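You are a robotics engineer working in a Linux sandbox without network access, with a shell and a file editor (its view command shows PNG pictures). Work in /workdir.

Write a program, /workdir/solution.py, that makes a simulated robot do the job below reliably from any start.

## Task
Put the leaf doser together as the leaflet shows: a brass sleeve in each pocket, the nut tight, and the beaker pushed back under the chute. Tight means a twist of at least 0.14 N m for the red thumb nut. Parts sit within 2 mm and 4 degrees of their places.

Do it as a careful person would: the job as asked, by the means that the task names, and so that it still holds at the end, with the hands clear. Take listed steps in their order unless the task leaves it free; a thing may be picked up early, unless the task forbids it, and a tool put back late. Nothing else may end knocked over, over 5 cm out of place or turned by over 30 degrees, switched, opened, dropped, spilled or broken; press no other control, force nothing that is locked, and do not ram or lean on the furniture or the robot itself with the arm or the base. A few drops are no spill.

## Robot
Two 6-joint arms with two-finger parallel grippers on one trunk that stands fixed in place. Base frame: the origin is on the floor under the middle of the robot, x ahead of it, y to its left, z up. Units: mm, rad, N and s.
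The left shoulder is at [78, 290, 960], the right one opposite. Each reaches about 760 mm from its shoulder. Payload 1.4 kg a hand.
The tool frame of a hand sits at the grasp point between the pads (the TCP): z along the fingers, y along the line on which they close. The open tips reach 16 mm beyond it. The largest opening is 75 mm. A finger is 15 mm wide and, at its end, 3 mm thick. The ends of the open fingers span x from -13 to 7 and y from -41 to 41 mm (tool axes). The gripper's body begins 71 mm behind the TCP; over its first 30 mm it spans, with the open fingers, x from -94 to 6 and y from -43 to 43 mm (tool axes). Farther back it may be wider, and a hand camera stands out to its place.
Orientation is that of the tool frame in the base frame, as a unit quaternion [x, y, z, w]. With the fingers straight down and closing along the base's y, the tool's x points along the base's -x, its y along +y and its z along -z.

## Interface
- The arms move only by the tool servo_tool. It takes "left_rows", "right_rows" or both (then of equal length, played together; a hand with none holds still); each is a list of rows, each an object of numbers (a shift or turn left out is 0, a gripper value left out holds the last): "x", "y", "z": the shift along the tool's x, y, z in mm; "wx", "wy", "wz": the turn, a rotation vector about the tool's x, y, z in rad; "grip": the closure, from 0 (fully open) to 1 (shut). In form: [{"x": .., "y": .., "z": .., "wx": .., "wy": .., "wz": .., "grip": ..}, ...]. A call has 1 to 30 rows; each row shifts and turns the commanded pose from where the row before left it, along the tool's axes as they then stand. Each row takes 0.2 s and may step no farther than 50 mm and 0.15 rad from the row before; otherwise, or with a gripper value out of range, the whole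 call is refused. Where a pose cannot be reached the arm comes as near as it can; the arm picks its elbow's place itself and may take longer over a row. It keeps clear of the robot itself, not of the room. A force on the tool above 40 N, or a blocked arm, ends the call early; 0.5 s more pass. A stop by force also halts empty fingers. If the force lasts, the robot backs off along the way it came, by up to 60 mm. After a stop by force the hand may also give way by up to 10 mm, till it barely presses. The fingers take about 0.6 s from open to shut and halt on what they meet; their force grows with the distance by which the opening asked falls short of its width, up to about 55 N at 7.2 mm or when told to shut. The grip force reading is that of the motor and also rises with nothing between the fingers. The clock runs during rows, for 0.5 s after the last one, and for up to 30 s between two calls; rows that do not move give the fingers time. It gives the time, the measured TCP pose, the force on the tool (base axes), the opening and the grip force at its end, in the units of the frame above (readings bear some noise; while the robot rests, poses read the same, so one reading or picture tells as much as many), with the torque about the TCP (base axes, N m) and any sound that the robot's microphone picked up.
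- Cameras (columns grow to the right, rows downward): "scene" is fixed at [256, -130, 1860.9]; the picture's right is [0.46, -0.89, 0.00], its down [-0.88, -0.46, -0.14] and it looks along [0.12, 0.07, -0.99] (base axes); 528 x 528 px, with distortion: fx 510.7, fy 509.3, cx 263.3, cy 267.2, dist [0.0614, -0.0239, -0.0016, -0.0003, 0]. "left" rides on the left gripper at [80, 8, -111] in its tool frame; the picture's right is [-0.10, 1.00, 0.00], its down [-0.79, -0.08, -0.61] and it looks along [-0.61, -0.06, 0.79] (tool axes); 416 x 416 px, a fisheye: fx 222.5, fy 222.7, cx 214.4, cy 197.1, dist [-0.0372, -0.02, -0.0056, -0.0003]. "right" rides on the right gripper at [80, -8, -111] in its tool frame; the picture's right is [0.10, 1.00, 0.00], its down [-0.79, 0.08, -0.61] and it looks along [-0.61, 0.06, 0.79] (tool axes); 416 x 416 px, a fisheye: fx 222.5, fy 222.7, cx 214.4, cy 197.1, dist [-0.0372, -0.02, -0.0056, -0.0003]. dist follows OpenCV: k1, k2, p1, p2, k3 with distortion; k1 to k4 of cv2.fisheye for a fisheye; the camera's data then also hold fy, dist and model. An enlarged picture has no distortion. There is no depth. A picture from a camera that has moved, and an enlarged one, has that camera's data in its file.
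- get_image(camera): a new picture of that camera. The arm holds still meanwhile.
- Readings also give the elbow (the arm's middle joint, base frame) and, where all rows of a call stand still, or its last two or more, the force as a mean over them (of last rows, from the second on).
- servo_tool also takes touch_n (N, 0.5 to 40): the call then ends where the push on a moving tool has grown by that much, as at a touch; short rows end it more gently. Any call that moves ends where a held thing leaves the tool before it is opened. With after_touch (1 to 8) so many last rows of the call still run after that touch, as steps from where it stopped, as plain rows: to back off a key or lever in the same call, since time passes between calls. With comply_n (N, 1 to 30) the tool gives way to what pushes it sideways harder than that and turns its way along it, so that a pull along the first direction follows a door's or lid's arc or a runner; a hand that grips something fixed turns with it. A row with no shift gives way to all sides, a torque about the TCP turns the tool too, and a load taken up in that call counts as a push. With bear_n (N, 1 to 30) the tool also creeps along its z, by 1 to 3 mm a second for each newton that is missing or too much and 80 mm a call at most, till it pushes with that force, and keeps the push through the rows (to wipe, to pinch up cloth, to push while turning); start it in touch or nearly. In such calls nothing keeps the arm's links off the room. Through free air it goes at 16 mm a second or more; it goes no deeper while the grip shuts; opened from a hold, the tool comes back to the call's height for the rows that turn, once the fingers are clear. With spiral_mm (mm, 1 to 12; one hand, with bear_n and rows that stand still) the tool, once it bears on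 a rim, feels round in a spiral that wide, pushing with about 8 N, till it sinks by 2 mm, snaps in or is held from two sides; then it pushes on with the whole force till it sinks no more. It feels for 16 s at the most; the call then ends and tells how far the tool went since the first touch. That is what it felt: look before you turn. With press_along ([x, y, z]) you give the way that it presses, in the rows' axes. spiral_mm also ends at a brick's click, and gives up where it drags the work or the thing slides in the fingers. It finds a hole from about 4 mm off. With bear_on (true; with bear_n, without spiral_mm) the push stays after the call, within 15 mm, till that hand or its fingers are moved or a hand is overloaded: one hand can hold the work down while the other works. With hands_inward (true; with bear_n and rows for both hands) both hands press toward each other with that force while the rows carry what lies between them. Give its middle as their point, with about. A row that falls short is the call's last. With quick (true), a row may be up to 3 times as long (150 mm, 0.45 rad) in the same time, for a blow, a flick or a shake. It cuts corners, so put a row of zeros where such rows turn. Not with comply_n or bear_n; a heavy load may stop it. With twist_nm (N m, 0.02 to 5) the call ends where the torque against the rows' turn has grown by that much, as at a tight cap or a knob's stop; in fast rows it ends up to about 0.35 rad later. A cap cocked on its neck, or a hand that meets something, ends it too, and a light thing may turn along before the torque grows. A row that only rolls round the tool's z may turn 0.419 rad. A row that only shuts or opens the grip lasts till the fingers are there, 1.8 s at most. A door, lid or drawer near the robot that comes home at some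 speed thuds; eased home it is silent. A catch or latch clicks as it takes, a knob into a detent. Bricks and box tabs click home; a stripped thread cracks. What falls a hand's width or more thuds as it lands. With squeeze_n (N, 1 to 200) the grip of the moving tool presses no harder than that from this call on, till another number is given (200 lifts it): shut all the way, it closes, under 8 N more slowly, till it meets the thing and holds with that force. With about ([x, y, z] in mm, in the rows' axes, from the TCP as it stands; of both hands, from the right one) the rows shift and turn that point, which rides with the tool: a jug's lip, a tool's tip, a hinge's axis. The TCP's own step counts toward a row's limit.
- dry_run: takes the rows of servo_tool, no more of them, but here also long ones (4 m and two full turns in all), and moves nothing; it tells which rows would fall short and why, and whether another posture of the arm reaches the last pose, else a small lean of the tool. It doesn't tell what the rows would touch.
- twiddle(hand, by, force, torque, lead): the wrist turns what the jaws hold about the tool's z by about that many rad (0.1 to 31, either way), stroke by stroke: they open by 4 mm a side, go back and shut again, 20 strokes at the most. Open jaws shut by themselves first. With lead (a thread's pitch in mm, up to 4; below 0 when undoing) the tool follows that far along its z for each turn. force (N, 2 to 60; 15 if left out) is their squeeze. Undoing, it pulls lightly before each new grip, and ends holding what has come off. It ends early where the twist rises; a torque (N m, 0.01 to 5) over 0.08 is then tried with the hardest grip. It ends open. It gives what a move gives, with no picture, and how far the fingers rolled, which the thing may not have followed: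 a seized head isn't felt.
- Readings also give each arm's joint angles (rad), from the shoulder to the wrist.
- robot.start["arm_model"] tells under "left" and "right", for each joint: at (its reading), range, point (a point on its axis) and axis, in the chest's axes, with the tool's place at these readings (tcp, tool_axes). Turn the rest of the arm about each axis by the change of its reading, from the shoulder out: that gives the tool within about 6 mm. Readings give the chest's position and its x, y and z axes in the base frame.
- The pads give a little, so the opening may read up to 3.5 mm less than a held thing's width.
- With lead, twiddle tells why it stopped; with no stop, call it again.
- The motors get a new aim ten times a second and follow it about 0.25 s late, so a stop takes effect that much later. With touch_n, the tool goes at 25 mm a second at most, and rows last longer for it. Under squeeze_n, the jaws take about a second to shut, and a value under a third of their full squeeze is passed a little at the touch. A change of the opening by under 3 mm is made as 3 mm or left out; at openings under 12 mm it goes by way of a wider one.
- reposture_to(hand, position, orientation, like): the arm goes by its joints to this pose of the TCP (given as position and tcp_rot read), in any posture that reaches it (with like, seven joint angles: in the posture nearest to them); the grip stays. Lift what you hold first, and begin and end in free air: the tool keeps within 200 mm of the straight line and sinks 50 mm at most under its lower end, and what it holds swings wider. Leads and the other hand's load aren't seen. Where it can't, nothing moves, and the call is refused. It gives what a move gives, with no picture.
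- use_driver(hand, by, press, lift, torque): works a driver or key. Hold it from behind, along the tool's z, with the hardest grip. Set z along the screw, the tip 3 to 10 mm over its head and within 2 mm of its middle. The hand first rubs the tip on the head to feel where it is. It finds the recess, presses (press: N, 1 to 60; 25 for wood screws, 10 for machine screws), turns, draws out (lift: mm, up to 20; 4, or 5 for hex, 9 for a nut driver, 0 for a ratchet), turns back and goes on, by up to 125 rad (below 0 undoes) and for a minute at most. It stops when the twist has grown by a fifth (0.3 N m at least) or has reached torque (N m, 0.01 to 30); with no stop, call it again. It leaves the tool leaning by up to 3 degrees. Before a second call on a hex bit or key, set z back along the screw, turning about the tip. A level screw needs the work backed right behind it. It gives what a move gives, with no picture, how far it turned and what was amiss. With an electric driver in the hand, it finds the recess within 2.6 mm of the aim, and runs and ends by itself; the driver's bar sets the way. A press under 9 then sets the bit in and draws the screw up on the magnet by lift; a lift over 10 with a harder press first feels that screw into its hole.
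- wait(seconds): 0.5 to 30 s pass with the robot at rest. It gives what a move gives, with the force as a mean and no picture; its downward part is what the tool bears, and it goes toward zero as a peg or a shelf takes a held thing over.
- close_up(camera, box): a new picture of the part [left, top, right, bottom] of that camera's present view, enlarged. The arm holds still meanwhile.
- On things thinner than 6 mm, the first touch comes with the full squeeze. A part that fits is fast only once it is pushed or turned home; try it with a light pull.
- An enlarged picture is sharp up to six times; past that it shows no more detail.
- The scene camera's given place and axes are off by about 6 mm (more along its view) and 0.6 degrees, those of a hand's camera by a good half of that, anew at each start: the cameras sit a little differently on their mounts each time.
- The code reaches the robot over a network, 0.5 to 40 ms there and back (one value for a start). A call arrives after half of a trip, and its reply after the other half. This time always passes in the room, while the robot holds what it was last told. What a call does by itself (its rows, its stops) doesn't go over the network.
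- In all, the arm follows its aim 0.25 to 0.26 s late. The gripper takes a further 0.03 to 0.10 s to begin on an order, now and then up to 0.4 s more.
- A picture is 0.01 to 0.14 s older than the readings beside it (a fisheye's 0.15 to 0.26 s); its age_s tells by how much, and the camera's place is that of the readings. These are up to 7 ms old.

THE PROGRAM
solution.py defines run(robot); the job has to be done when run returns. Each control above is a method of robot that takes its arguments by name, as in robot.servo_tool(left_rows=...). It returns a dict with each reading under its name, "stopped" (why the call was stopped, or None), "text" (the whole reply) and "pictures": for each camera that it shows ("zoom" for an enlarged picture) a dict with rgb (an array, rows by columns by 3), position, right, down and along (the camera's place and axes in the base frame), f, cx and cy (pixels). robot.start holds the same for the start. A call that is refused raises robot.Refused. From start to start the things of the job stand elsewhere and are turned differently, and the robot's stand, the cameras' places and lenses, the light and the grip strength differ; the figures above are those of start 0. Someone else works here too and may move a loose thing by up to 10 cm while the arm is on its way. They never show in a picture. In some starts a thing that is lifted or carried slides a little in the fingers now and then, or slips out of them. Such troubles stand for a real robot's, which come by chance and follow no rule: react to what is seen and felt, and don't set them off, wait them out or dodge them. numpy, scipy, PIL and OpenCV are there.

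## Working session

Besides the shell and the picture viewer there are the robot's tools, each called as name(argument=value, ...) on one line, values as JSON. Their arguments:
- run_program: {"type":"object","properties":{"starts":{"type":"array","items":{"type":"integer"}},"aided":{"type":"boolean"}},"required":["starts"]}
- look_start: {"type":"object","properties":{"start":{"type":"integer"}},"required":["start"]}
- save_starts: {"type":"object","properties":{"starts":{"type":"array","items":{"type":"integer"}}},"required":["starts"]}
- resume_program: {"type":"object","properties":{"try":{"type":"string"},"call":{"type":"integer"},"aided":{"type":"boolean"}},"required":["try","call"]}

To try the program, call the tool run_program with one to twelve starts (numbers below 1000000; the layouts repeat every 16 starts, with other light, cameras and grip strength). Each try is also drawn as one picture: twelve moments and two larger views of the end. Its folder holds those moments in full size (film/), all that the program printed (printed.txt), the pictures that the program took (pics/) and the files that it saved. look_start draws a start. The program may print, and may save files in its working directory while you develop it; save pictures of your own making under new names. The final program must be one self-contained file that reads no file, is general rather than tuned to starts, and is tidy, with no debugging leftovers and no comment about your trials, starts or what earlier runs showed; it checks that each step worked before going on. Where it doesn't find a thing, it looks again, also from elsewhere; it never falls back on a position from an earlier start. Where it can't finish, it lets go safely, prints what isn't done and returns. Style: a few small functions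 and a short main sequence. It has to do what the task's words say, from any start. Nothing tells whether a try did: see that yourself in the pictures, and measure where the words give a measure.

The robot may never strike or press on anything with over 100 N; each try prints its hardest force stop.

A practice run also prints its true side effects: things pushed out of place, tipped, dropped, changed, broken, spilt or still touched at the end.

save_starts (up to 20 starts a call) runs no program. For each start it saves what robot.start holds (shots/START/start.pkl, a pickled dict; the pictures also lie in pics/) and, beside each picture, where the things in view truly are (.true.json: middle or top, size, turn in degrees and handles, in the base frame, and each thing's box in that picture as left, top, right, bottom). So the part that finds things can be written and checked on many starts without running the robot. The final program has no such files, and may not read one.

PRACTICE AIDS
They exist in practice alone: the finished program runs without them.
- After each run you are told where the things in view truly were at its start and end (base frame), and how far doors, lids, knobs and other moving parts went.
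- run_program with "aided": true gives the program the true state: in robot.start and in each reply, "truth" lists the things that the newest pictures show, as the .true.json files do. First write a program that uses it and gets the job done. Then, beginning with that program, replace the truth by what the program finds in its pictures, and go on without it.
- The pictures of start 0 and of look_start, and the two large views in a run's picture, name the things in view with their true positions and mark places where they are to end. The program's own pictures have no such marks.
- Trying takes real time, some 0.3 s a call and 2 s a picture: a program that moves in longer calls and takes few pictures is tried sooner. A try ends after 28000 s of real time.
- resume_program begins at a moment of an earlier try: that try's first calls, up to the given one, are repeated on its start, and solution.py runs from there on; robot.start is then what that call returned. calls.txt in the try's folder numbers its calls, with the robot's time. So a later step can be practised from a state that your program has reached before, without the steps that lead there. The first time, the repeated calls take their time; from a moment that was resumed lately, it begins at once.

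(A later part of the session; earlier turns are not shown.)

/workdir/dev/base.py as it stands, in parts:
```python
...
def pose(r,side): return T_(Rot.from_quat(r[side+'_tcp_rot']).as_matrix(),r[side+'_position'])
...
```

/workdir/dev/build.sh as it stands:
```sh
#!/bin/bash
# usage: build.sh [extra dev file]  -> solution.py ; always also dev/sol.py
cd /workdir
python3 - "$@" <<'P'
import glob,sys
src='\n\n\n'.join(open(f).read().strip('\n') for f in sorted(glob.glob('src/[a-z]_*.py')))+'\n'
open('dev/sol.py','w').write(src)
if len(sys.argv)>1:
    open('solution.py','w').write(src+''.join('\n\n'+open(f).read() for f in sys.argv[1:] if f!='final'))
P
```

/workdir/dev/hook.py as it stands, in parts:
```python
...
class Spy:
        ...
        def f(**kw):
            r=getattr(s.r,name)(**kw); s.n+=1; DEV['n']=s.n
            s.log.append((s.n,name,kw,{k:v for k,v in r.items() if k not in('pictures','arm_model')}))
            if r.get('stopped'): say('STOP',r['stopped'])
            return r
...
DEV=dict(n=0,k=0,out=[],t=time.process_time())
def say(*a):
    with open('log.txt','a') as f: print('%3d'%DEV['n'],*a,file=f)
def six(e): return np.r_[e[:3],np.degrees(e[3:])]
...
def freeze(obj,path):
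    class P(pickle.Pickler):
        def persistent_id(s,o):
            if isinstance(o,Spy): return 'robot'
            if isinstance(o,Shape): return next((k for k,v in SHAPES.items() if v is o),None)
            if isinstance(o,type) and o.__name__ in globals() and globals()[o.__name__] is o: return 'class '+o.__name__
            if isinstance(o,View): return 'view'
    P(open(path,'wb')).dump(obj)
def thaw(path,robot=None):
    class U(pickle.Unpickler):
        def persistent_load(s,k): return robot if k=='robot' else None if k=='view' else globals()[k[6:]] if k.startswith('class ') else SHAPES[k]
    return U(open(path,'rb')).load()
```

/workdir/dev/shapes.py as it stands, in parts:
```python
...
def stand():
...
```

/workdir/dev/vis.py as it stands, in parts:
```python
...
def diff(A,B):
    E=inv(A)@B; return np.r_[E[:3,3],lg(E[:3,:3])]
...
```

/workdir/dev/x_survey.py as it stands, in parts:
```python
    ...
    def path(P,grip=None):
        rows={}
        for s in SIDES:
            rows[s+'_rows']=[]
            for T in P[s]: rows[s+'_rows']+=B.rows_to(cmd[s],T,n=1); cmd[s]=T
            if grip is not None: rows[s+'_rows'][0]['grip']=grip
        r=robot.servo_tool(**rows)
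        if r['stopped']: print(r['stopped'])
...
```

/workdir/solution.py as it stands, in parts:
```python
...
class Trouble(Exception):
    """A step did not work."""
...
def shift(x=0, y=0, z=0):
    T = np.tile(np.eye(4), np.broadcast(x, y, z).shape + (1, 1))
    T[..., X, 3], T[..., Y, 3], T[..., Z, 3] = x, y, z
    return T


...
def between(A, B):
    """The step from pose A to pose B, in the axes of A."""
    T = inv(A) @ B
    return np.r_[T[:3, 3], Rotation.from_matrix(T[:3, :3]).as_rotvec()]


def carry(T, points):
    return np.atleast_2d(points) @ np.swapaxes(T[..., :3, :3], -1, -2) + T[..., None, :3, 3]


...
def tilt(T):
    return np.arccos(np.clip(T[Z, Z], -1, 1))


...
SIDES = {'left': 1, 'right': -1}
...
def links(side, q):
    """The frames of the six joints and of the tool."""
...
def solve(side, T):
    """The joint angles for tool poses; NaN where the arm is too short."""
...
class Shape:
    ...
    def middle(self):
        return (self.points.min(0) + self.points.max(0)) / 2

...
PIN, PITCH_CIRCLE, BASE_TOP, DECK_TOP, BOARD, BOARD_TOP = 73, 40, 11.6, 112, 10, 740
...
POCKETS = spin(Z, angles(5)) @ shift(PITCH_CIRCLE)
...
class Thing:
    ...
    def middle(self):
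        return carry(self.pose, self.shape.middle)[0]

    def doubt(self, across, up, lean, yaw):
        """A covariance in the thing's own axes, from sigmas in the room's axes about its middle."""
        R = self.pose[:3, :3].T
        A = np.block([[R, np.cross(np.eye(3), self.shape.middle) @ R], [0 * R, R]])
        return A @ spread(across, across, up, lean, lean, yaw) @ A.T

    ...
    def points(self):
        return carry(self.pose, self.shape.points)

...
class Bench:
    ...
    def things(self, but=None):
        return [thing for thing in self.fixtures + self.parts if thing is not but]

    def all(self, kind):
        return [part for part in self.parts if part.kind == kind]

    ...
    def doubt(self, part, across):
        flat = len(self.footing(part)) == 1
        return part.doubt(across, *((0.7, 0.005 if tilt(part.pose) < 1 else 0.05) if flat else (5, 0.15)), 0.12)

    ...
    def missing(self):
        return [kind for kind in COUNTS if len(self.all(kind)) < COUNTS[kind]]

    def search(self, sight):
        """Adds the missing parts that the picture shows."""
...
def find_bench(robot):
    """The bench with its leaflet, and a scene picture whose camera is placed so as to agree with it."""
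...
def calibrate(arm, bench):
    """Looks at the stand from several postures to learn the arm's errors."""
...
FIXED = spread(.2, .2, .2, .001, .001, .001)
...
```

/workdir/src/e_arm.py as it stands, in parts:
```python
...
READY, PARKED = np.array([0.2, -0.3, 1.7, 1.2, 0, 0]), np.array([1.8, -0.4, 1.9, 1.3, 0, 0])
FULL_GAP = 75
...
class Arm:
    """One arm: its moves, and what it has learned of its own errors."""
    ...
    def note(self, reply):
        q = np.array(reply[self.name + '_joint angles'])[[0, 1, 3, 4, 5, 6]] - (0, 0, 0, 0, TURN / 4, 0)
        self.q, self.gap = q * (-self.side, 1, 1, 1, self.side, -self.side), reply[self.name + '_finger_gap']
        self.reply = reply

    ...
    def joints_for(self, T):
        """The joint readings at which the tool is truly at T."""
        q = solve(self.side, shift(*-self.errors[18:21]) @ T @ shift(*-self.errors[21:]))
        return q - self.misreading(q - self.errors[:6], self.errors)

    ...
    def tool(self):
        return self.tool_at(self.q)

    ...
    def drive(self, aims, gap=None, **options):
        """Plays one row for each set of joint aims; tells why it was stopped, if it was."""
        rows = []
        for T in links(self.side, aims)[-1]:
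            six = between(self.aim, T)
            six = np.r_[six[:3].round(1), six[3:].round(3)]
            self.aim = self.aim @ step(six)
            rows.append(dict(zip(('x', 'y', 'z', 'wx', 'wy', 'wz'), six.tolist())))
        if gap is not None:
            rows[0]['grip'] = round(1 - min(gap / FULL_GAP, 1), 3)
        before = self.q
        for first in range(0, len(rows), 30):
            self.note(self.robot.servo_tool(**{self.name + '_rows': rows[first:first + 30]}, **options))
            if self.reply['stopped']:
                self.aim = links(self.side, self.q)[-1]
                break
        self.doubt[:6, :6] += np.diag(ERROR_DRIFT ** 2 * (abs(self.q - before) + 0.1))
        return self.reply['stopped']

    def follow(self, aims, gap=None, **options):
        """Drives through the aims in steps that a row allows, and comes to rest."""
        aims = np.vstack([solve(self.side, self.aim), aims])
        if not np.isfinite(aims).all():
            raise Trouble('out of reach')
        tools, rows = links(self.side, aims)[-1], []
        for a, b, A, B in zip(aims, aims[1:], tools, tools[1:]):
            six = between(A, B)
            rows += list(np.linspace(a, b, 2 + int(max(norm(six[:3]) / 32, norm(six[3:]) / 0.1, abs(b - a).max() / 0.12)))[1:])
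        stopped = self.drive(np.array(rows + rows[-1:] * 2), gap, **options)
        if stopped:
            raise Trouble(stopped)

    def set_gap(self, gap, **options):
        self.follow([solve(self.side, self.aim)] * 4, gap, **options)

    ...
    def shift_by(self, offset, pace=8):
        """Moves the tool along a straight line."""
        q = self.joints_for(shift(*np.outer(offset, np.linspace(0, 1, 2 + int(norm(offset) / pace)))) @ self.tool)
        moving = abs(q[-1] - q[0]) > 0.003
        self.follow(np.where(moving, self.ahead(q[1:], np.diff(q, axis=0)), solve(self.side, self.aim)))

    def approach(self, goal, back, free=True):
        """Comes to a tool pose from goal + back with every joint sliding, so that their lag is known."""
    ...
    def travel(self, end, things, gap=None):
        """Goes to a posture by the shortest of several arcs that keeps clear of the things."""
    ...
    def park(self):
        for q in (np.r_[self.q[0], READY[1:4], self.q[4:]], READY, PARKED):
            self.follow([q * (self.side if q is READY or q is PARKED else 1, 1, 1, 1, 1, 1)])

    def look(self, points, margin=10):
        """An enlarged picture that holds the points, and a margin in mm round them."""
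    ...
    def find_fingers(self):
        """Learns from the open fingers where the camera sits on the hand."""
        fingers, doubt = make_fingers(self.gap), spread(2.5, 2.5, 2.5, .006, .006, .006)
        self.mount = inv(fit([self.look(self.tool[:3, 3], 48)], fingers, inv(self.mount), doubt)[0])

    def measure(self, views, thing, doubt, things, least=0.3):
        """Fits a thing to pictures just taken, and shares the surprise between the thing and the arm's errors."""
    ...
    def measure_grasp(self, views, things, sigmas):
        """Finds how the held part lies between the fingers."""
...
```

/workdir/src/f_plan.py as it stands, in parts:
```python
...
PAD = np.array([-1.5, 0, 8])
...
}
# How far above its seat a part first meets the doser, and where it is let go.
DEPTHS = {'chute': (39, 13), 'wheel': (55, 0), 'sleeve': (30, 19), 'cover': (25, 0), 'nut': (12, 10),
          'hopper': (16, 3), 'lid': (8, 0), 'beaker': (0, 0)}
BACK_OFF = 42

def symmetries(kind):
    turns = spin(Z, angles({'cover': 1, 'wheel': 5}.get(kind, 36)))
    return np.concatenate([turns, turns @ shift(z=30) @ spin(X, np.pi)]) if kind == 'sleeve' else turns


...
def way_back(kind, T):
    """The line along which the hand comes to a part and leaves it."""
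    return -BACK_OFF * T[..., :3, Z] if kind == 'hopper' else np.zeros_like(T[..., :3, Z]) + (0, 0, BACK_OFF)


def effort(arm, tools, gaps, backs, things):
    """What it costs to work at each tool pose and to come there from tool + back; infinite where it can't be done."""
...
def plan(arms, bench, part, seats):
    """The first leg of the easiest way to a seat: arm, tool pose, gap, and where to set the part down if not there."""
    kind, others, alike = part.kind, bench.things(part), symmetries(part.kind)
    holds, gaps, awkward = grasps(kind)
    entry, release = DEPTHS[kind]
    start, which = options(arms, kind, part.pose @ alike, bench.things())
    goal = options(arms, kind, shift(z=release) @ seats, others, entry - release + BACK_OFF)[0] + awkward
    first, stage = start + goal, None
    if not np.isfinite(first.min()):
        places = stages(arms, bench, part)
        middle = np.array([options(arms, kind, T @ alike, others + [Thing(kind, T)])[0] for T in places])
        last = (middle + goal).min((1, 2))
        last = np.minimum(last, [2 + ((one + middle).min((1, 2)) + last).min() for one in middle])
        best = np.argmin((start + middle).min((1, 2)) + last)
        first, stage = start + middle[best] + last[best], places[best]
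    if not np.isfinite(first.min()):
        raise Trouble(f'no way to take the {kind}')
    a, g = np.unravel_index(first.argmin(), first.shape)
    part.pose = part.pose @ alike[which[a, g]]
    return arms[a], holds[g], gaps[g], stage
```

run_program(starts=[0,12,13,14])

```text
start 0: the program ran to its end; ended at 107 s after 45 calls; force stops 0; side effects: none; picture: runs/012_start0/film.png
truly, at the start (base frame, mm): copper chute middle [358.0, 109.0, 759.0], turned 41.0 degrees; dosing wheel middle [484.0, 178.0, 761.0], turned -101.0 degrees; brass dosing sleeve middle [378.0, 206.0, 755.0], turned -168.0 degrees; brass dosing sleeve middle [419.0, 281.0, 755.0], turned 20.0 degrees; brass dosing sleeve middle [553.0, 381.0, 745.0], turned -97.0 degrees; brass dosing sleeve middle [455.0, 366.0, 745.0], turned -5.0 degrees; brass dosing sleeve middle [603.0, 239.0, 749.0], turned 157.0 degrees; wheel cover middle [497.0, -182.0, 754.0], turned -98.0 degrees; steel hopper middle [530.0, -333.0, 797.0], turned -66.0 degrees; hopper lid middle [400.0, -335.0, 754.0], turned -176.0 degrees; catch beaker middle [371.0, -210.0, 761.0], turned -90.0 degrees; red thumb nut middle [375.0, -135.0, 756.0], turned -90.0 degrees; doser stand middle [455.0, -10.0, 824.0], turned -90.0 degrees; doser board middle [465.0, -10.0, 745.0], turned -90.0 degrees
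truly, at the end (base frame, mm): copper chute middle [358.0, 109.0, 759.0], turned 41.0 degrees; dosing wheel middle [484.0, 178.0, 761.0], turned -101.0 degrees; brass dosing sleeve middle [378.0, 206.0, 755.0], turned -168.0 degrees; brass dosing sleeve middle [419.0, 281.0, 755.0], turned 20.0 degrees; brass dosing sleeve middle [553.0, 381.0, 745.0], turned -97.0 degrees; brass dosing sleeve middle [455.0, 366.0, 745.0], turned -5.0 degrees; brass dosing sleeve middle [603.0, 239.0, 749.0], turned 157.0 degrees; wheel cover middle [497.0, -182.0, 754.0], turned -98.0 degrees; steel hopper middle [530.0, -333.0, 797.0], turned -66.0 degrees; hopper lid middle [400.0, -335.0, 754.0], turned -176.0 degrees; catch beaker middle [371.0, -210.0, 761.0], turned -90.0 degrees; red thumb nut middle [375.0, -135.0, 756.0], turned -90.0 degrees
missing []

start 12: the program ran to its end; ended at 106 s after 44 calls; force stops 0; side effects: none; picture: runs/012_start12/film.png
truly, at the start (base frame, mm): copper chute middle [352.0, 333.0, 744.0], turned 82.0 degrees; dosing wheel middle [550.0, 240.0, 761.0], turned -90.0 degrees; brass dosing sleeve middle [442.0, 230.0, 755.0], turned -76.0 degrees; brass dosing sleeve middle [481.0, 445.0, 745.0], turned -171.0 degrees; brass dosing sleeve middle [614.0, 429.0, 745.0], turned -44.0 degrees; brass dosing sleeve middle [538.0, 353.0, 755.0], turned 116.0 degrees; brass dosing sleeve middle [615.0, 344.0, 755.0], turned 119.0 degrees; wheel cover middle [547.0, -132.0, 754.0], turned -98.0 degrees; steel hopper middle [601.0, -374.0, 762.0], turned -103.0 degrees; hopper lid middle [390.0, -289.0, 754.0], turned 36.0 degrees; catch beaker middle [405.0, -150.0, 761.0], turned -122.0 degrees; red thumb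 nut middle [423.0, -70.0, 756.0], turned -15.0 degrees; doser stand middle [505.0, 40.0, 824.0], turned -90.0 degrees; doser board middle [515.0, 40.0, 745.0], turned -90.0 degrees
truly, at the end (base frame, mm): copper chute middle [352.0, 333.0, 744.0], turned 82.0 degrees; dosing wheel middle [550.0, 240.0, 761.0], turned -90.0 degrees; brass dosing sleeve middle [442.0, 230.0, 755.0], turned -76.0 degrees; brass dosing sleeve middle [481.0, 445.0, 745.0], turned -171.0 degrees; brass dosing sleeve middle [614.0, 429.0, 745.0], turned -44.0 degrees; brass dosing sleeve middle [538.0, 353.0, 755.0], turned 116.0 degrees; brass dosing sleeve middle [615.0, 344.0, 755.0], turned 119.0 degrees; wheel cover middle [547.0, -132.0, 754.0], turned -98.0 degrees; steel hopper middle [601.0, -374.0, 762.0], turned -103.0 degrees; hopper lid middle [390.0, -289.0, 754.0], turned 36.0 degrees; catch beaker middle [405.0, -150.0, 761.0], turned -122.0 degrees; red thumb nut middle [423.0, -70.0, 756.0], turned -15.0 degrees
missing ['hopper']

start 13: the program ran to its end; ended at 109 s after 45 calls; force stops 0; side effects: none; picture: runs/012_start13/film.png
truly, at the start (base frame, mm): copper chute middle [440.0, 125.0, 759.0], turned -90.0 degrees; dosing wheel middle [571.0, 169.0, 761.0], turned 72.0 degrees; brass dosing sleeve middle [443.0, 176.0, 755.0], turned 17.0 degrees; brass dosing sleeve middle [436.0, 401.0, 745.0], turned -5.0 degrees; brass dosing sleeve middle [421.0, 339.0, 755.0], turned -40.0 degrees; brass dosing sleeve middle [566.0, 372.0, 745.0], turned 24.0 degrees; brass dosing sleeve middle [507.0, 386.0, 745.0], turned -9.0 degrees; wheel cover middle [547.0, -182.0, 754.0], turned -98.0 degrees; steel hopper middle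 [597.0, -344.0, 797.0], turned 0.0 degrees; hopper lid middle [443.0, -310.0, 754.0], turned -90.0 degrees; catch beaker middle [421.0, -210.0, 761.0], turned -90.0 degrees; red thumb nut middle [402.0, -149.0, 756.0], turned 37.0 degrees
truly, at the end (base frame, mm): copper chute middle [440.0, 125.0, 759.0], turned -90.0 degrees; dosing wheel middle [571.0, 169.0, 761.0], turned 72.0 degrees; brass dosing sleeve middle [443.0, 176.0, 755.0], turned 17.0 degrees; brass dosing sleeve middle [436.0, 401.0, 745.0], turned -5.0 degrees; brass dosing sleeve middle [421.0, 339.0, 755.0], turned -40.0 degrees; brass dosing sleeve middle [566.0, 372.0, 745.0], turned 24.0 degrees; brass dosing sleeve middle [507.0, 386.0, 745.0], turned -9.0 degrees; wheel cover middle [547.0, -182.0, 754.0], turned -98.0 degrees; steel hopper middle [597.0, -344.0, 797.0], turned 0.0 degrees; hopper lid middle [443.0, -310.0, 754.0], turned -90.0 degrees; catch beaker middle [421.0, -210.0, 761.0], turned -90.0 degrees; red thumb nut middle [402.0, -149.0, 756.0], turned 37.0 degrees
missing []

start 14: the program crashed; ended at 49 s after 27 calls; force stops 0; side effects: none; picture: runs/012_start14/film.png
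truly, at the start (base frame, mm): copper chute middle [299.0, 140.0, 744.0], turned 91.0 degrees; dosing wheel middle [558.0, 172.0, 761.0], turned 59.0 degrees; brass dosing sleeve middle [426.0, 126.0, 755.0], turned -81.0 degrees; brass dosing sleeve middle [568.0, 317.0, 745.0], turned 31.0 degrees; brass dosing sleeve middle [492.0, 336.0, 745.0], turned 4.0 degrees; brass dosing sleeve middle [393.0, 295.0, 755.0], turned 44.0 degrees; brass dosing sleeve middle [370.0, 213.0, 755.0], turned 73.0 degrees; wheel cover middle [497.0, -232.0, 754.0], turned -98.0 degrees; steel hopper middle [474.0, -360.0, 797.0], turned 5.0 degrees; hopper lid middle [364.0, -394.0, 754.0], turned -114.0 degrees; catch beaker middle [371.0, -260.0, 761.0], turned -90.0 degrees; red thumb nut middle [375.0, -185.0, 756.0], turned -90.0 degrees; doser stand middle [455.0, -60.0, 824.0], turned -90.0 degrees; doser board middle [465.0, -60.0, 745.0], turned -90.0 degrees
truly, at the end (base frame, mm): copper chute middle [299.0, 140.0, 744.0], turned 91.0 degrees; dosing wheel middle [558.0, 172.0, 761.0], turned 59.0 degrees; brass dosing sleeve middle [426.0, 126.0, 755.0], turned -81.0 degrees; brass dosing sleeve middle [568.0, 317.0, 745.0], turned 31.0 degrees; brass dosing sleeve middle [492.0, 336.0, 745.0], turned 4.0 degrees; brass dosing sleeve middle [393.0, 295.0, 755.0], turned 44.0 degrees; brass dosing sleeve middle [370.0, 213.0, 755.0], turned 73.0 degrees; wheel cover middle [497.0, -232.0, 754.0], turned -98.0 degrees; steel hopper middle [474.0, -360.0, 797.0], turned 5.0 degrees; hopper lid middle [364.0, -394.0, 754.0], turned -114.0 degrees; catch beaker middle [371.0, -260.0, 761.0], turned -90.0 degrees; red thumb nut middle [375.0, -185.0, 756.0], turned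 -90.0 degrees
missing []
Traceback (most recent call last):
  File "solution.py", line 1154, in run
    for arm in arms: calibrate(arm,bench); say(np.degrees(arm.errors[:18]),arm.errors[18:])
                     ~~~~~~~~~^^^^^^^^^^^
  File "solution.py", line 1087, in calibrate
    arm.travel(postures[-1], bench.things())
    ~~~~~~~~~~^^^^^^^^^^^^^^^^^^^^^^^^^^^^^^
  File "solution.py", line 877, in travel
    self.follow(best[1], gap)
    ~~~~~~~~~~~^^^^^^^^^^^^^^
  File "solution.py", line 835, in follow
    stopped = self.drive(np.array(rows + rows[-1:] * 2), gap, **options)
  File "solution.py", line 819, in drive
    self.note(self.robot.servo_tool(**{self.name + '_rows': rows[first:first + 30]}, **options))
              ~~~~~~~~~~~~~~~~~~~~~^^^^^^^^^^^^^^^^^^^^^^^^^^^^^^^^^^^^^^^^^^^^^^^^^^^^^^^^^^^^
  File "solution.py", line 1104, in f
    r=getattr(s.r,name)(**kw); s.n+=1; DEV['n']=s.n
Refused: row 19 steps farther than a row can; nothing moved
```

```bash
cd /workdir; cat runs/012_start0/log.txt runs/012_start12/log.txt; cat dev/mont.py; cat > dev/fm.py <<'E'
import sys,glob,cv2,numpy as np
# fm.py run from to [size] : montage of fit overlays
run,a,b=sys.argv[1],int(sys.argv[2]),int(sys.argv[3]); size=int(sys.argv[4]) if len(sys.argv)>4 else 300; pat=sys.argv[5] if len(sys.argv)>5 else ''
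F=[f for r in sorted(glob.glob('/workdir/runs/'+run)) for f in sorted(glob.glob(r+'/fits/*%s*.jpg'%pat)) if a<=int(f.split('/')[-1].split('_')[0])<=b]
n=min(len(F),1500//size); I=[cv2.resize(cv2.imread(f),(size,size),interpolation=cv2.INTER_AREA) for f in F[:n*(1300//size)]]; I+=[0*I[0]]*(-len(I)%n)
cv2.imwrite('/workdir/pics/a.png',np.vstack([np.hstack(I[i:i+n]) for i in range(0,len(I),n)])); print(len(F))
E
python3 dev/fm.py 012_start0 0 99 370
```

```text
  2   fit l fingers 0.62 [ 3.9  0.4  2.3 -0.3  0.1  0.3] sd [2.5 2.5 2.5 0.3 0.3 0.3] -> [0.1 0.1 0.3 0.3 0.3 0.3]
  7   fit r fingers 0.68 [-1.7 -0.8  1.7 -0.1  0.   0.1] sd [2.5 2.5 2.5 0.3 0.3 0.3] -> [0.1 0.1 0.3 0.2 0.3 0.3]
 25 bench [466.9 -25.1 740. ] -0.7015142055102542 9.016906519
 25 searched 42.863815255
 27   fit l stand  0.55 [ 5.7  0.6 17.8 -3.1 -0.7  2. ] sd [35.2 19.5 24.7  1.9  4.7  1.4] -> [0.3 0.5 0.8 0.2 0.2 0.1]
 29   fit l stand  0.55 [ 0.6 -6.8  2.3 -0.8 -0.2  0.1] sd [6.5 9.5 4.4 1.  0.8 1. ] -> [0.4 0.4 0.6 0.2 0.2 0.2]
 31   fit l stand  0.51 [-0.3  0.7  1.1 -0.1  0.  -0. ] sd [5.  2.8 4.1 0.4 0.7 0.4] -> [0.4 0.4 0.5 0.1 0.2 0.2]
 34 [-1.   0.6 -0.4  2.1  3.1  1.8  0.  -0.   0.   0.1  0.   0.   0.1 -0.1  0.2  0.2 -0.1 -0.2] [  9.9 -15.5   0.3   0.8  -1.5   0.4]
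 37   fit r stand  0.64 [-0.1  4.2 -2.9 -1.5  0.5  1.6] sd [30.2 29.4 30.4  3.2  3.4  2. ] -> [0.5 0.5 0.7 0.2 0.2 0.2]
 39   fit r stand  0.63 [ 0.9  3.7  2.3  0.4 -0.1  0.2] sd [4.4 5.3 3.8 0.7 0.6 0.5] -> [0.5 0.5 0.7 0.2 0.2 0.2]
 42   fit r stand  0.62 [-4.3  2.7 -2.4 -0.3  0.9 -0. ] sd [4.9 4.3 3.7 0.8 0.9 0.6] -> [0.3 0.5 0.5 0.1 0.2 0.2]
 45 [-1.  -0.1  0.3 -1.6  0.7  0.4  0.  -0.   0.  -0.1 -0.1  0.  -0.2 -0.1  0.1 -0.   0.2 -0.2] [-10.2 -10.2  -0.3  -0.2   1.1  -0.5]
  2   fit l fingers 0.71 [-1.9  0.2  8.1  0.1  0.2 -0.2] sd [2.5 2.5 2.5 0.3 0.3 0.3] -> [0.2 0.1 0.3 0.2 0.3 0.2]
  7   fit r fingers 0.66 [ 2.   0.9 -2.7  0.4  0.2 -0.3] sd [2.5 2.5 2.5 0.3 0.3 0.3] -> [0.1 0.1 0.3 0.2 0.3 0.2]
 25 bench [518.5  41.2 740. ] -0.5200457644466017 9.225182433
 25 searched 46.001251959
 27   fit l stand  0.64 [  8.4 -12.1   9.9  -0.4  -1.9  -0.8] sd [33.6 28.3 35.2  2.8  3.8  2. ] -> [0.6 0.4 0.8 0.1 0.2 0.1]
 29   fit l stand  0.56 [ 2.4  1.1 -0.4 -0.5 -0.3  0.1] sd [4.9 4.1 8.  0.5 0.9 0.7] -> [0.3 0.3 0.6 0.2 0.2 0.2]
 31   fit l stand  0.60 [-1.4 -2.3  1.3 -0.1  0.  -0.2] sd [4.6 5.7 4.2 0.7 0.6 0.4] -> [0.5 0.4 0.6 0.2 0.2 0.1]
 34 [-0.2 -0.6  0.6  1.7 -0.  -1.1  0.   0.   0.1  0.   0.   0.  -0.3  0.1  0.   0.2 -0.2  0.1] [10.7  2.6 -0.1 -0.9 -0.3  0.5]
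 37   fit r stand  0.60 [-12.3 -21.1 -15.1  -1.5   2.8  -0.1] sd [29.7 31.6 35.6  3.5  3.3  2. ] -> [0.4 0.6 0.9 0.2 0.2 0.2]
 39   fit r stand  0.60 [-2.8  3.7 -0.7  0.1  0.7  0.3] sd [5.1 6.4 5.6 0.7 0.9 0.8] -> [0.4 0.4 0.8 0.2 0.3 0.1]
 41   fit r stand  0.60 [ 0.   3.2 -0.7  0.3  0.1  0. ] sd [4.3 6.  6.1 0.9 0.6 0.5] -> [0.5 0.5 0.6 0.2 0.2 0.2]
 44 [-0.2 -0.4  0.4 -3.2 -1.1 -0.9  0.  -0.   0.   0.   0.2 -0.   0.1 -0.1 -0.  -0.2 -0.1  0.1] [-14.1   6.8  -0.2  -0.3   0.1   0.3]
import cv2,numpy as np
def mont(ims,path,cols=4,size=None,bgr=False):
    size=size or ims[0].shape[0]
    ims=[cv2.resize(a,(size,size),interpolation=cv2.INTER_AREA if a.shape[0]>size else cv2.INTER_CUBIC) for a in ims]
    ims+= [ims[0]*0]*(-len(ims)%cols)
    m=np.vstack([np.hstack(ims[i:i+cols]) for i in range(0,len(ims),cols)])
    cv2.imwrite(path,m if bgr else m[:,:,::-1])
8
```

View /workdir/pics/a.png

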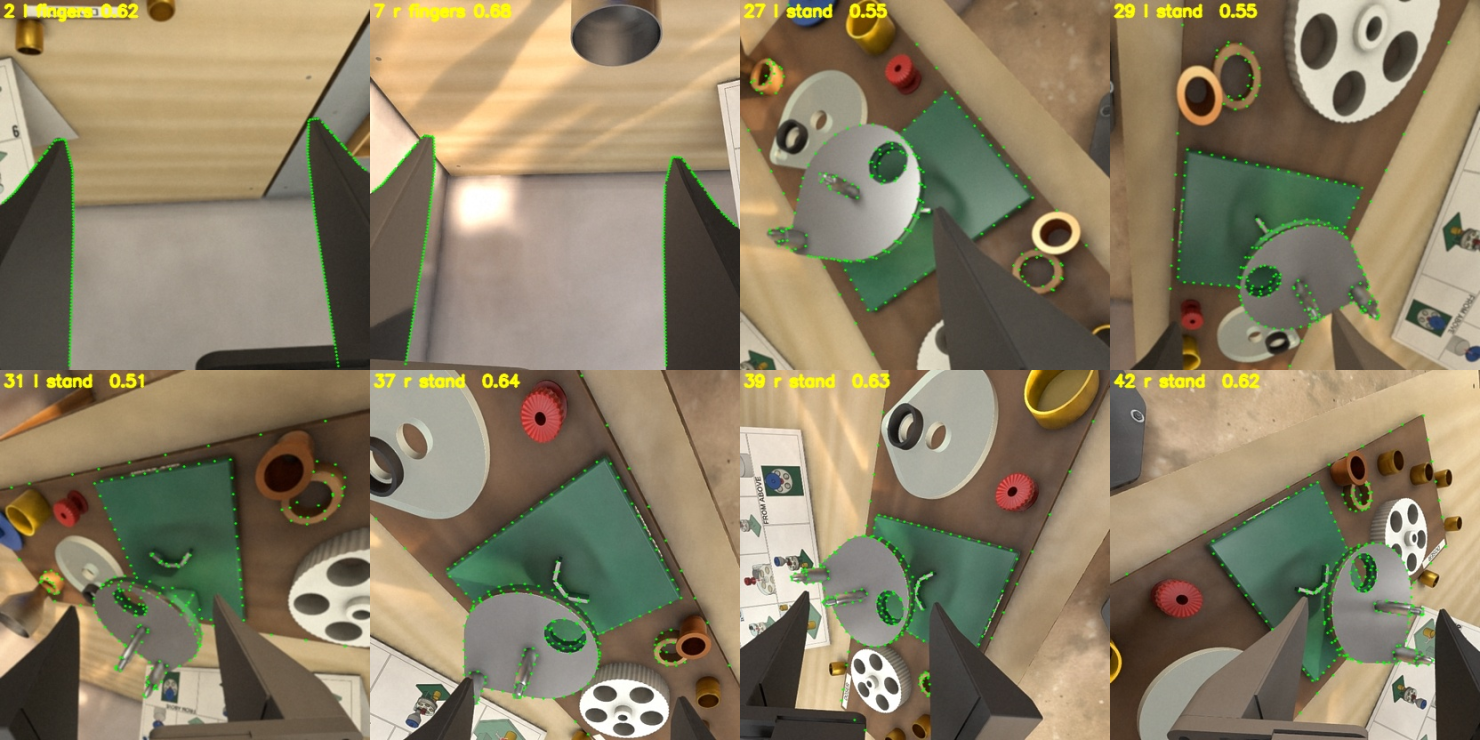

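```bash
cd /workdir; python3 - <<'E'
p='src/e_arm.py'; s=open(p).read()
a=s.index("        tools, rows = links(self.side, aims)[-1], []"); b=s.index("        stopped = self.drive(np.array(rows")
s=s[:a]+'''        rows = []
        for a, b in zip(aims, aims[1:]):
            moves = 8 * np.diff(links(self.side, np.linspace(a, b, 9))[-1], axis=0)
            count = max(norm(moves[:, :3, 3], axis=1).max() / 36, norm(moves[:, :3, :3], axis=(1, 2)).max() / 0.18)
            rows += list(np.linspace(a, b, 2 + int(count))[1:])
'''+s[b:]
s=s.replace("self.follow([solve(self.side, self.aim)] * 4, gap, **options)","self.follow([solve(self.side, self.aim)], gap, **options)")
open(p,'w').write(s)
p='src/f_plan.py'; s=open(p).read()
a=s.index("# How far above its seat"); b=s.index("BACK_OFF = 42")
s=s[:a]+'''# How far above its seat a part is clear of the doser, where the close fit begins, and where it is let go.
DEPTHS = {'chute': (39, 33, 13), 'wheel': (55, 43, 0), 'sleeve': (30, 30, 19), 'cover': (25, 12, 0), 'nut': (12, 12, 10),
          'hopper': (16, 16, 3), 'lid': (8, 8, 0), 'beaker': (0, 0, 0)}
'''+s[b:]
s=s.replace("entry, release = DEPTHS[kind]","clear, _, release = DEPTHS[kind]").replace("others, entry - release + BACK_OFF","others, clear - release + BACK_OFF")
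open(p,'w').write(s)
E
cat > src/h_job.py <<'E'
# ----------------------------------------------------------------- the job

UP = np.array([0, 0, 1.])
# What each part goes onto, and where it then sits on that.
SEATS = {
    'chute': ('stand', [shift(-PITCH_CIRCLE, 0, DECK_TOP - 39)]),
    'wheel': ('stand', [shift(z=DECK_TOP)]),
    'sleeve': ('wheel', POCKETS),
    'cover': ('stand', [shift(z=142.4)]),
    'nut': ('stand', [shift(z=155)]),
    'hopper': ('cover', [shift(PITCH_CIRCLE, 0, 12)]),
    'lid': ('hopper', [shift(z=107.3)]),
    'beaker': ('stand', [shift(-88, 0, BASE_TOP)]),
}
FIRM, LOOSE = (.4, .2, .4, .008, .015, .008), (2.5, .7, 2.5, .03, .08, .03)


def host_of(bench, kind):
    return next(thing for thing in bench.things() if thing.kind == SEATS[kind][0])


def free_seats(bench, kind):
    """The poses on its host at which a part may end, all that look alike included."""
    host = host_of(bench, kind)
    taken = [part.pose[:3, 3] for part in bench.all(kind) if part.mounted]
    return np.concatenate([seat @ symmetries(kind) for seat in SEATS[kind][1]
                           if all(norm((host.pose @ seat)[:3, 3] - place) > 35 for place in taken)])


def take(arm, bench, part, hold, gap):
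    """Looks at the part from close by, grips it and lifts it."""
    goal = part.pose @ hold
    arm.travel(arm.joints_for(shift(*way_back(part.kind, goal)) @ goal), bench.things(), gap)
    if not arm.measure([arm.look(part.points, 12)], part, bench.doubt(part, 4), bench.things()):
        raise Trouble(f'the {part.kind} is not where it was')
    goal = part.pose @ hold
    back = way_back(part.kind, goal)
    for _ in range(3):
        arm.approach(goal, back)
        if norm(between(arm.tool @ shift(*PAD), goal @ shift(*PAD))[:3]) < 2.2:
            break
    grasp = shift(y=-carry(inv(arm.tool) @ goal, PAD)[0, Y]) @ inv(arm.tool) @ part.pose
    arm.set_gap(0)
    arm.held, arm.grasp = part, grasp
    arm.shift_by(BACK_OFF * UP)


def look_at_fit(arm, bench, host, seat, sigmas, wide=False):
    """Measures the held part and its host; gives the part's pose on its seat."""
    part = arm.held
    part.pose = arm.tool @ arm.grasp
    views = [arm.look(np.vstack([part.points, carry(host.pose @ seat, part.shape.points)]), 12)]
    if wide:
        views.insert(0, arm.look(bench.stand.points[bench.stand.shape.points[:, Z] > 95]))
    if not arm.measure_grasp(views[::-1], bench.things(), sigmas):
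        raise Trouble(f'the {part.kind} is not in the fingers')
    if wide or host is bench.stand:
        arm.measure(views, bench.stand, FIXED, bench.things())
    if host is not bench.stand:
        arm.measure(views, host, host.doubt(0.3, 0.2, 0.003, 0.05 if host.kind == 'wheel' else 0.005), bench.things())
    part.pose = arm.tool @ arm.grasp
    return inv(host.pose @ seat) @ part.pose


def insert(arm, bench):
    part = arm.held
    host, seats, (clear, entry, release) = host_of(bench, part.kind), free_seats(bench, part.kind), DEPTHS[part.kind]
    tools = shift(z=release) @ host.pose @ seats @ inv(arm.grasp)
    costs = effort(arm, tools, np.full(len(tools), arm.gap + 8), np.tile((clear - release + BACK_OFF) * UP, (len(tools), 1)),
                   bench.things(part))
    seat = seats[costs.argmin()]

    def above(height):
        return shift(z=height) @ host.pose @ seat @ inv(arm.grasp)
    arm.travel(arm.joints_for(above(clear + BACK_OFF)), bench.things())
    arm.approach(above(clear + 14), 28 * UP)
    say('HIGH', six(between(np.eye(4), look_at_fit(arm, bench, host, seat, LOOSE, wide=True))), 'cost', costs.min())
    for attempt in range(6):
        arm.approach(above(entry + 4), (clear - entry + 28) * UP)
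        say('HOVER', six(between(np.eye(4), look_at_fit(arm, bench, host, seat, FIRM))))
        goal = above(max(entry - 9, release - 3))
        arm.approach(goal, (clear - entry + 38) * UP, free=False)
        say('read', (arm.tool - goal)[:3, 3], arm.reply[arm.name + '_contact_force'])
        offset = look_at_fit(arm, bench, host, seat, LOOSE)
        say('PROBE', six(between(np.eye(4), offset)))
        if offset[Z, 3] + min(0, 30 * offset[Z, Z]) < entry - 4:
            break
    else:
        raise Trouble(f'the {part.kind} does not go in')
    if release < entry - 12:
        arm.shift_by(above(release - 2)[:3, 3] - arm.tool[:3, 3])
        say('DOWN', (arm.tool - above(0))[:3, 3], arm.reply[arm.name + '_contact_force'])
    arm.set_gap(arm.gap + 16)
    arm.held, part.pose, part.mounted = None, host.pose @ seat, True
    arm.shift_by(way_back(part.kind, arm.tool))
    arm.measure([arm.look(part.points, 12)], part, part.doubt(.5, 3, .03, .03), bench.things())
    say('END', six(between(host.pose @ seat, part.pose)))
E
cat > dev/x_job.py <<'E'
def run(robot):
    robot=Spy(robot); cfg=eval(open('/workdir/dev/cfg.txt').read())
    try:
        if robot.start['time_s']>0:
            import glob; DEV['n']=robot.n=cfg['call']
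            arms,bench,sight,done=thaw(cfg['state'],robot)
            for arm in arms: arm.note(robot.start) if 'left_position' in robot.start else None
        else:
            arms=[Arm(robot,n) for n in SIDES]; done=0
            for arm in arms:
                arm.follow([READY*(arm.side,1,1,1,1,1)],FULL_GAP); arm.find_fingers(); arm.park()
            bench,sight=find_bench(robot); say('bench',bench.pose[:3,3],np.degrees(bench.pose[1,0]),time.process_time())
            pickle.dump(dict(rgb=np.clip(sight.view.rgb,0,255).astype(np.uint8),f=sight.view.f,cx=sight.view.centre[0],cy=sight.view.centre[1],camera=sight.camera),open('scene.pkl','wb'))
            bench.search(sight); say('searched',bench.missing(),time.process_time()); bench.judged=None; sight.view=None
            for arm in arms: calibrate(arm,bench)
        for kind in (['chute','wheel']+['sleeve']*5+['cover','nut','hopper','lid','beaker'])[done:cfg['until']]:
            freeze((arms,bench,sight,done),'state%d.pkl'%robot.n); say('=====',kind,done,'%.0f'%time.process_time()); done+=1
            part=min((p for p in bench.all(kind) if not p.mounted),key=lambda p:tilt(p.pose)%np.pi+p.middle[0]/1000)
            arm,hold,gap,stage=plan(arms,bench,part,host_of(bench,kind).pose@free_seats(bench,kind))
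            say('plan',arm.name,'pitch %.0f'%np.degrees(np.arccos(-hold[2,2])),'stage',stage is not None,'%.0f'%time.process_time())
            for other in arms:
                if other is not arm and abs(other.q[0])<1.6: other.park()
            take(arm,bench,part,hold,gap); say('taken',arm.gap,six(between(hold,inv(arm.grasp))))
            freeze((arms,bench,sight,done),'held%d.pkl'%robot.n)
            insert(arm,bench)
        freeze((arms,bench,sight,done),'state%d.pkl'%robot.n)
    finally:
        pickle.dump(robot.log,open('log.pkl','wb'))
E
echo "dict(until=5)" > dev/cfg.txt
dev/build.sh dev/hook.py dev/x_job.py; export OMP_NUM_THREADS=1
cat > dev/t7.py <<'E'
import sys; sys.path.insert(0,'/workdir'); from solution import *
import solution, __main__
for s in (0,12,13):
    arms,bench,sight=thaw(f'/workdir/runs/012_start{s}/state.pkl')
    for kind in ['chute','wheel']+['sleeve']*5+['cover','nut','hopper','lid','beaker']:
        t=time.time()
        try: part=next(p for p in bench.all(kind) if not p.mounted)
        except StopIteration: break
        seats=host_of(bench,kind).pose@free_seats(bench,kind)
        try:
            arm,hold,gap,stage=plan(arms,bench,part,seats); T=part.pose@hold
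            print(s,kind,arm.name,'pitch %.0f'%np.degrees(np.arccos(-hold[2,2])),np.degrees(arm.joints_for(T)).round(),None if stage is None else (stage[:3,3],stage[:3,2]),'%.1fs'%(time.time()-t))
        except Trouble as e: print(s,e,'%.1fs'%(time.time()-t))
        part.pose=seats[0]; part.mounted=True
E
python3 dev/t7.py
```

```text
Traceback (most recent call last):
  File "/workdir/dev/t7.py", line 11, in <module>
    arm,hold,gap,stage=plan(arms,bench,part,seats); T=part.pose@hold
                       ~~~~^^^^^^^^^^^^^^^^^^^^^^^
  File "/workdir/solution.py", line 1016, in plan
    start, which = options(arms, kind, part.pose @ alike, bench.things())
                   ~~~~~~~^^^^^^^^^^^^^^^^^^^^^^^^^^^^^^^^^^^^^^^^^^^^^^^
  File "/workdir/solution.py", line 991, in options
    costs = np.array([effort(arm, tools, np.tile(gaps, len(poses)), backs, things) for arm in arms])
                      ~~~~~~^^^^^^^^^^^^^^^^^^^^^^^^^^^^^^^^^^^^^^^^^^^^^^^^^^^^^^
  File "/workdir/solution.py", line 980, in effort
    room = arm.clearances(q, gaps[k], things)
  File "/workdir/solution.py", line 802, in clearances
    near = ((points - thing.middle) ** 2).sum(2) < (thing.shape.radius + 90) ** 2
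                      ^^^^^^^^^^^^
  File "/workdir/solution.py", line 583, in middle
    return carry(self.pose, self.shape.middle)[0]
                            ^^^^^^^^^^^^^^^^^
AttributeError: 'NoneType' object has no attribute 'middle'
```

```bash
cd /workdir; sed -i "s/if isinstance(o,Spy): return 'robot'/if isinstance(o,Spy): return 'ROBOT'/; s/return robot if k=='robot' else/return robot if k=='ROBOT' else/" dev/hook.py; dev/build.sh dev/hook.py dev/x_job.py; export OMP_NUM_THREADS=1; python3 dev/t7.py
```

```text
0 chute left pitch 20 [-35.  25. 121.  20.  13. -56.] None 0.6s
0 wheel left pitch 30 [-11.  34. 108.  12. -22.  36.] None 0.4s
0 sleeve left pitch 20 [  1.  29. 119.  20. -20.  57.] None 1.5s
0 sleeve left pitch 20 [-12.  25. 125.  19. -21.  64.] None 1.3s
0 sleeve left pitch 20 [  8.  38. 105.  28.  16. -74.] None 0.9s
0 sleeve left pitch 30 [  5.  53.  79.  32.  24. -65.] None 0.6s
0 sleeve left pitch 120 [ -7.  62.  64.  30.  11. -33.] (array([382.2, 281.5, 754.9]), array([-0.3,  1. ,  0. ])) 6.2s
0 cover right pitch 30 [13. 43. 99. 11.  3. -8.] None 0.3s
0 nut left pitch 30 [-56.  51.  80.  19.  10. -26.] None 0.5s
0 hopper right pitch 42 [-12.  29. 105.   8.  15. -18.] None 0.4s
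0 lid right pitch 45 [-20.  27. 131.   5.  41. -65.] None 0.3s
0 beaker left pitch 50 [-63.  53.  87. -10.  15. -17.] None 0.5s
12 chute left pitch 40 [ 35.  35. 163. -58. -46.   7.] None 0.4s
12 wheel left pitch 30 [ -4.  42.  94.  14. -13.  25.] None 0.3s
12 sleeve left pitch 20 [ -8.  33. 113.  17. -13.  41.] None 1.3s
12 sleeve left pitch 20 [ 6. 47. 87. 24.  1. -3.] None 1.1s
12 sleeve left pitch 20 [ 19.  42.  99.  17.   4. -10.] None 0.8s
12 sleeve left pitch 30 [ 10.  63.  60.  31.  19. -35.] None 0.6s
12 sleeve left pitch 30 [ 5. 55. 74. 18. -2.  5.] None 0.3s
12 cover right pitch 48 [ 14.  49.  99. -11.  14. -11.] None 0.3s
12 nut left pitch 30 [-47.  47.  89.  12.   4.  -5.] None 0.6s
13 chute left pitch 30 [-20.  31. 113.  12. -24.  47.] None 0.4s
13 wheel left pitch 36 [-13.  42.  95.   2.  -6.   9.] None 0.2s
13 sleeve left pitch 20 [-16.  34. 110.  17. -15.  43.] None 1.2s
13 sleeve left pitch 20 [  4.  28. 119.  17.  16. -53.] None 0.9s
13 sleeve left pitch 20 [ 18.  34. 113.  15. -16.  47.] None 0.7s
13 sleeve left pitch 30 [ 17.  42. 100.  17. -26.  54.] None 0.5s
13 sleeve left pitch 40 [  0.  52.  82.  25.  36. -64.] None 0.2s
13 cover right pitch 42 [  9.  49.  92.   4.  16. -22.] None 0.2s
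13 nut left pitch 30 [-55.  50.  84.   4.   5.  -2.] None 0.5s
13 hopper right pitch 48 [ -6.  36.  97.   4. -11.   6.] None 0.2s
13 lid right pitch 55 [ -9.  31. 144. -42.  24. -21.] None 0.3s
13 beaker left pitch 50 [-57.  56.  78. -10.   4.  -4.] None 0.4s
```

run_program(starts=[13,0])

```text
start 13: the program ran to its end; ended at 284 s after 134 calls; force stops 0; side effects: none; picture: runs/013_start13/film.png
truly, at the start (base frame, mm): copper chute middle [440.0, 125.0, 759.0], turned -90.0 degrees; dosing wheel middle [571.0, 169.0, 761.0], turned 72.0 degrees; brass dosing sleeve middle [443.0, 176.0, 755.0], turned 17.0 degrees; brass dosing sleeve middle [436.0, 401.0, 745.0], turned -5.0 degrees; brass dosing sleeve middle [421.0, 339.0, 755.0], turned -40.0 degrees; brass dosing sleeve middle [566.0, 372.0, 745.0], turned 24.0 degrees; brass dosing sleeve middle [507.0, 386.0, 745.0], turned -9.0 degrees; wheel cover middle [547.0, -182.0, 754.0], turned -98.0 degrees; steel hopper middle [597.0, -344.0, 797.0], turned 0.0 degrees; hopper lid middle [443.0, -310.0, 754.0], turned -90.0 degrees; catch beaker middle [421.0, -210.0, 761.0], turned -90.0 degrees; red thumb nut middle [402.0, -149.0, 756.0], turned 37.0 degrees
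truly, at the end (base frame, mm): copper chute middle [477.0, -10.0, 832.0], turned -29.0 degrees; dosing wheel middle [517.0, -10.0, 873.0], turned 54.0 degrees; brass dosing sleeve middle [529.0, 27.0, 867.0], turned 46.0 degrees; brass dosing sleeve middle [485.0, -33.0, 867.0], turned 11.0 degrees; brass dosing sleeve middle [485.0, 14.0, 867.0], turned -137.0 degrees; brass dosing sleeve middle [566.0, 372.0, 745.0], turned 24.0 degrees; brass dosing sleeve middle [507.0, 386.0, 745.0], turned -9.0 degrees; wheel cover middle [547.0, -182.0, 754.0], turned -98.0 degrees; steel hopper middle [597.0, -344.0, 797.0], turned 0.0 degrees; hopper lid middle [443.0, -310.0, 754.0], turned -90.0 degrees; catch beaker middle [421.0, -210.0, 761.0], turned -90.0 degrees; red thumb nut middle [402.0, -149.0, 756.0], turned 37.0 degrees; doser stand middle [505.0, -10.0, 824.0], turned -90.0 degrees; doser board middle [515.0, -10.0, 745.0], turned -90.0 degrees; leaf doser leaflet middle [822.0, -77.0, 863.0], turned -89.0 degrees

start 0: the program crashed; ended at 148 s after 66 calls; force stops 0; side effects: none; picture: runs/013_start0/film.png
truly, at the start (base frame, mm): copper chute middle [358.0, 109.0, 759.0], turned 41.0 degrees; dosing wheel middle [484.0, 178.0, 761.0], turned -101.0 degrees; brass dosing sleeve middle [378.0, 206.0, 755.0], turned -168.0 degrees; brass dosing sleeve middle [419.0, 281.0, 755.0], turned 20.0 degrees; brass dosing sleeve middle [553.0, 381.0, 745.0], turned -97.0 degrees; brass dosing sleeve middle [455.0, 366.0, 745.0], turned -5.0 degrees; brass dosing sleeve middle [603.0, 239.0, 749.0], turned 157.0 degrees; wheel cover middle [497.0, -182.0, 754.0], turned -98.0 degrees; steel hopper middle [530.0, -333.0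, 797.0], turned -66.0 degrees; hopper lid middle [400.0, -335.0, 754.0], turned -176.0 degrees; catch beaker middle [371.0, -210.0, 761.0], turned -90.0 degrees; red thumb nut middle [375.0, -135.0, 756.0], turned -90.0 degrees; doser stand middle [455.0, -10.0, 824.0], turned -90.0 degrees; doser board middle [465.0, -10.0, 745.0], turned -90.0 degrees
truly, at the end (base frame, mm): copper chute middle [427.0, -10.0, 832.0], turned 19.0 degrees; dosing wheel middle [476.0, 181.0, 761.0], turned -100.0 degrees; brass dosing sleeve middle [378.0, 206.0, 755.0], turned -168.0 degrees; brass dosing sleeve middle [419.0, 281.0, 755.0], turned 20.0 degrees; brass dosing sleeve middle [553.0, 381.0, 745.0], turned -97.0 degrees; brass dosing sleeve middle [455.0, 366.0, 745.0], turned -5.0 degrees; brass dosing sleeve middle [603.0, 239.0, 749.0], turned 157.0 degrees; wheel cover middle [497.0, -182.0, 754.0], turned -98.0 degrees; steel hopper middle [530.0, -333.0, 797.0], turned -66.0 degrees; hopper lid middle [400.0, -335.0, 754.0], turned -176.0 degrees; catch beaker middle [371.0, -210.0, 761.0], turned -90.0 degrees; red thumb nut middle [375.0, -135.0, 756.0], turned -90.0 degrees; doser stand middle [455.0, -10.0, 824.0], turned -90.0 degrees; doser board middle [465.0, -10.0, 745.0], turned -90.0 degrees; leaf doser leaflet middle [810.0, 41.0, 863.0], turned -71.0 degrees
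Traceback (most recent call last):
  File "solution.py", line 1268, in run
    take(arm,bench,part,hold,gap); say('taken',arm.gap,six(between(hold,inv(arm.grasp))))
    ~~~~^^^^^^^^^^^^^^^^^^^^^^^^^
  File "solution.py", line 1141, in take
    arm.shift_by(BACK_OFF * UP)
    ~~~~~~~~~~~~^^^^^^^^^^^^^^^
  File "solution.py", line 851, in shift_by
    self.follow(np.where(moving, self.ahead(q[1:], np.diff(q, axis=0)), solve(self.side, self.aim)))
    ~~~~~~~~~~~^^^^^^^^^^^^^^^^^^^^^^^^^^^^^^^^^^^^^^^^^^^^^^^^^^^^^^^^^^^^^^^^^^^^^^^^^^^^^^^^^^^^^
  File "solution.py", line 838, in follow
    raise Trouble(stopped)
<run_path>.Trouble: stopped in row 6 (left hand): the held thing left the tool; the commanded pose is now the measured one
```

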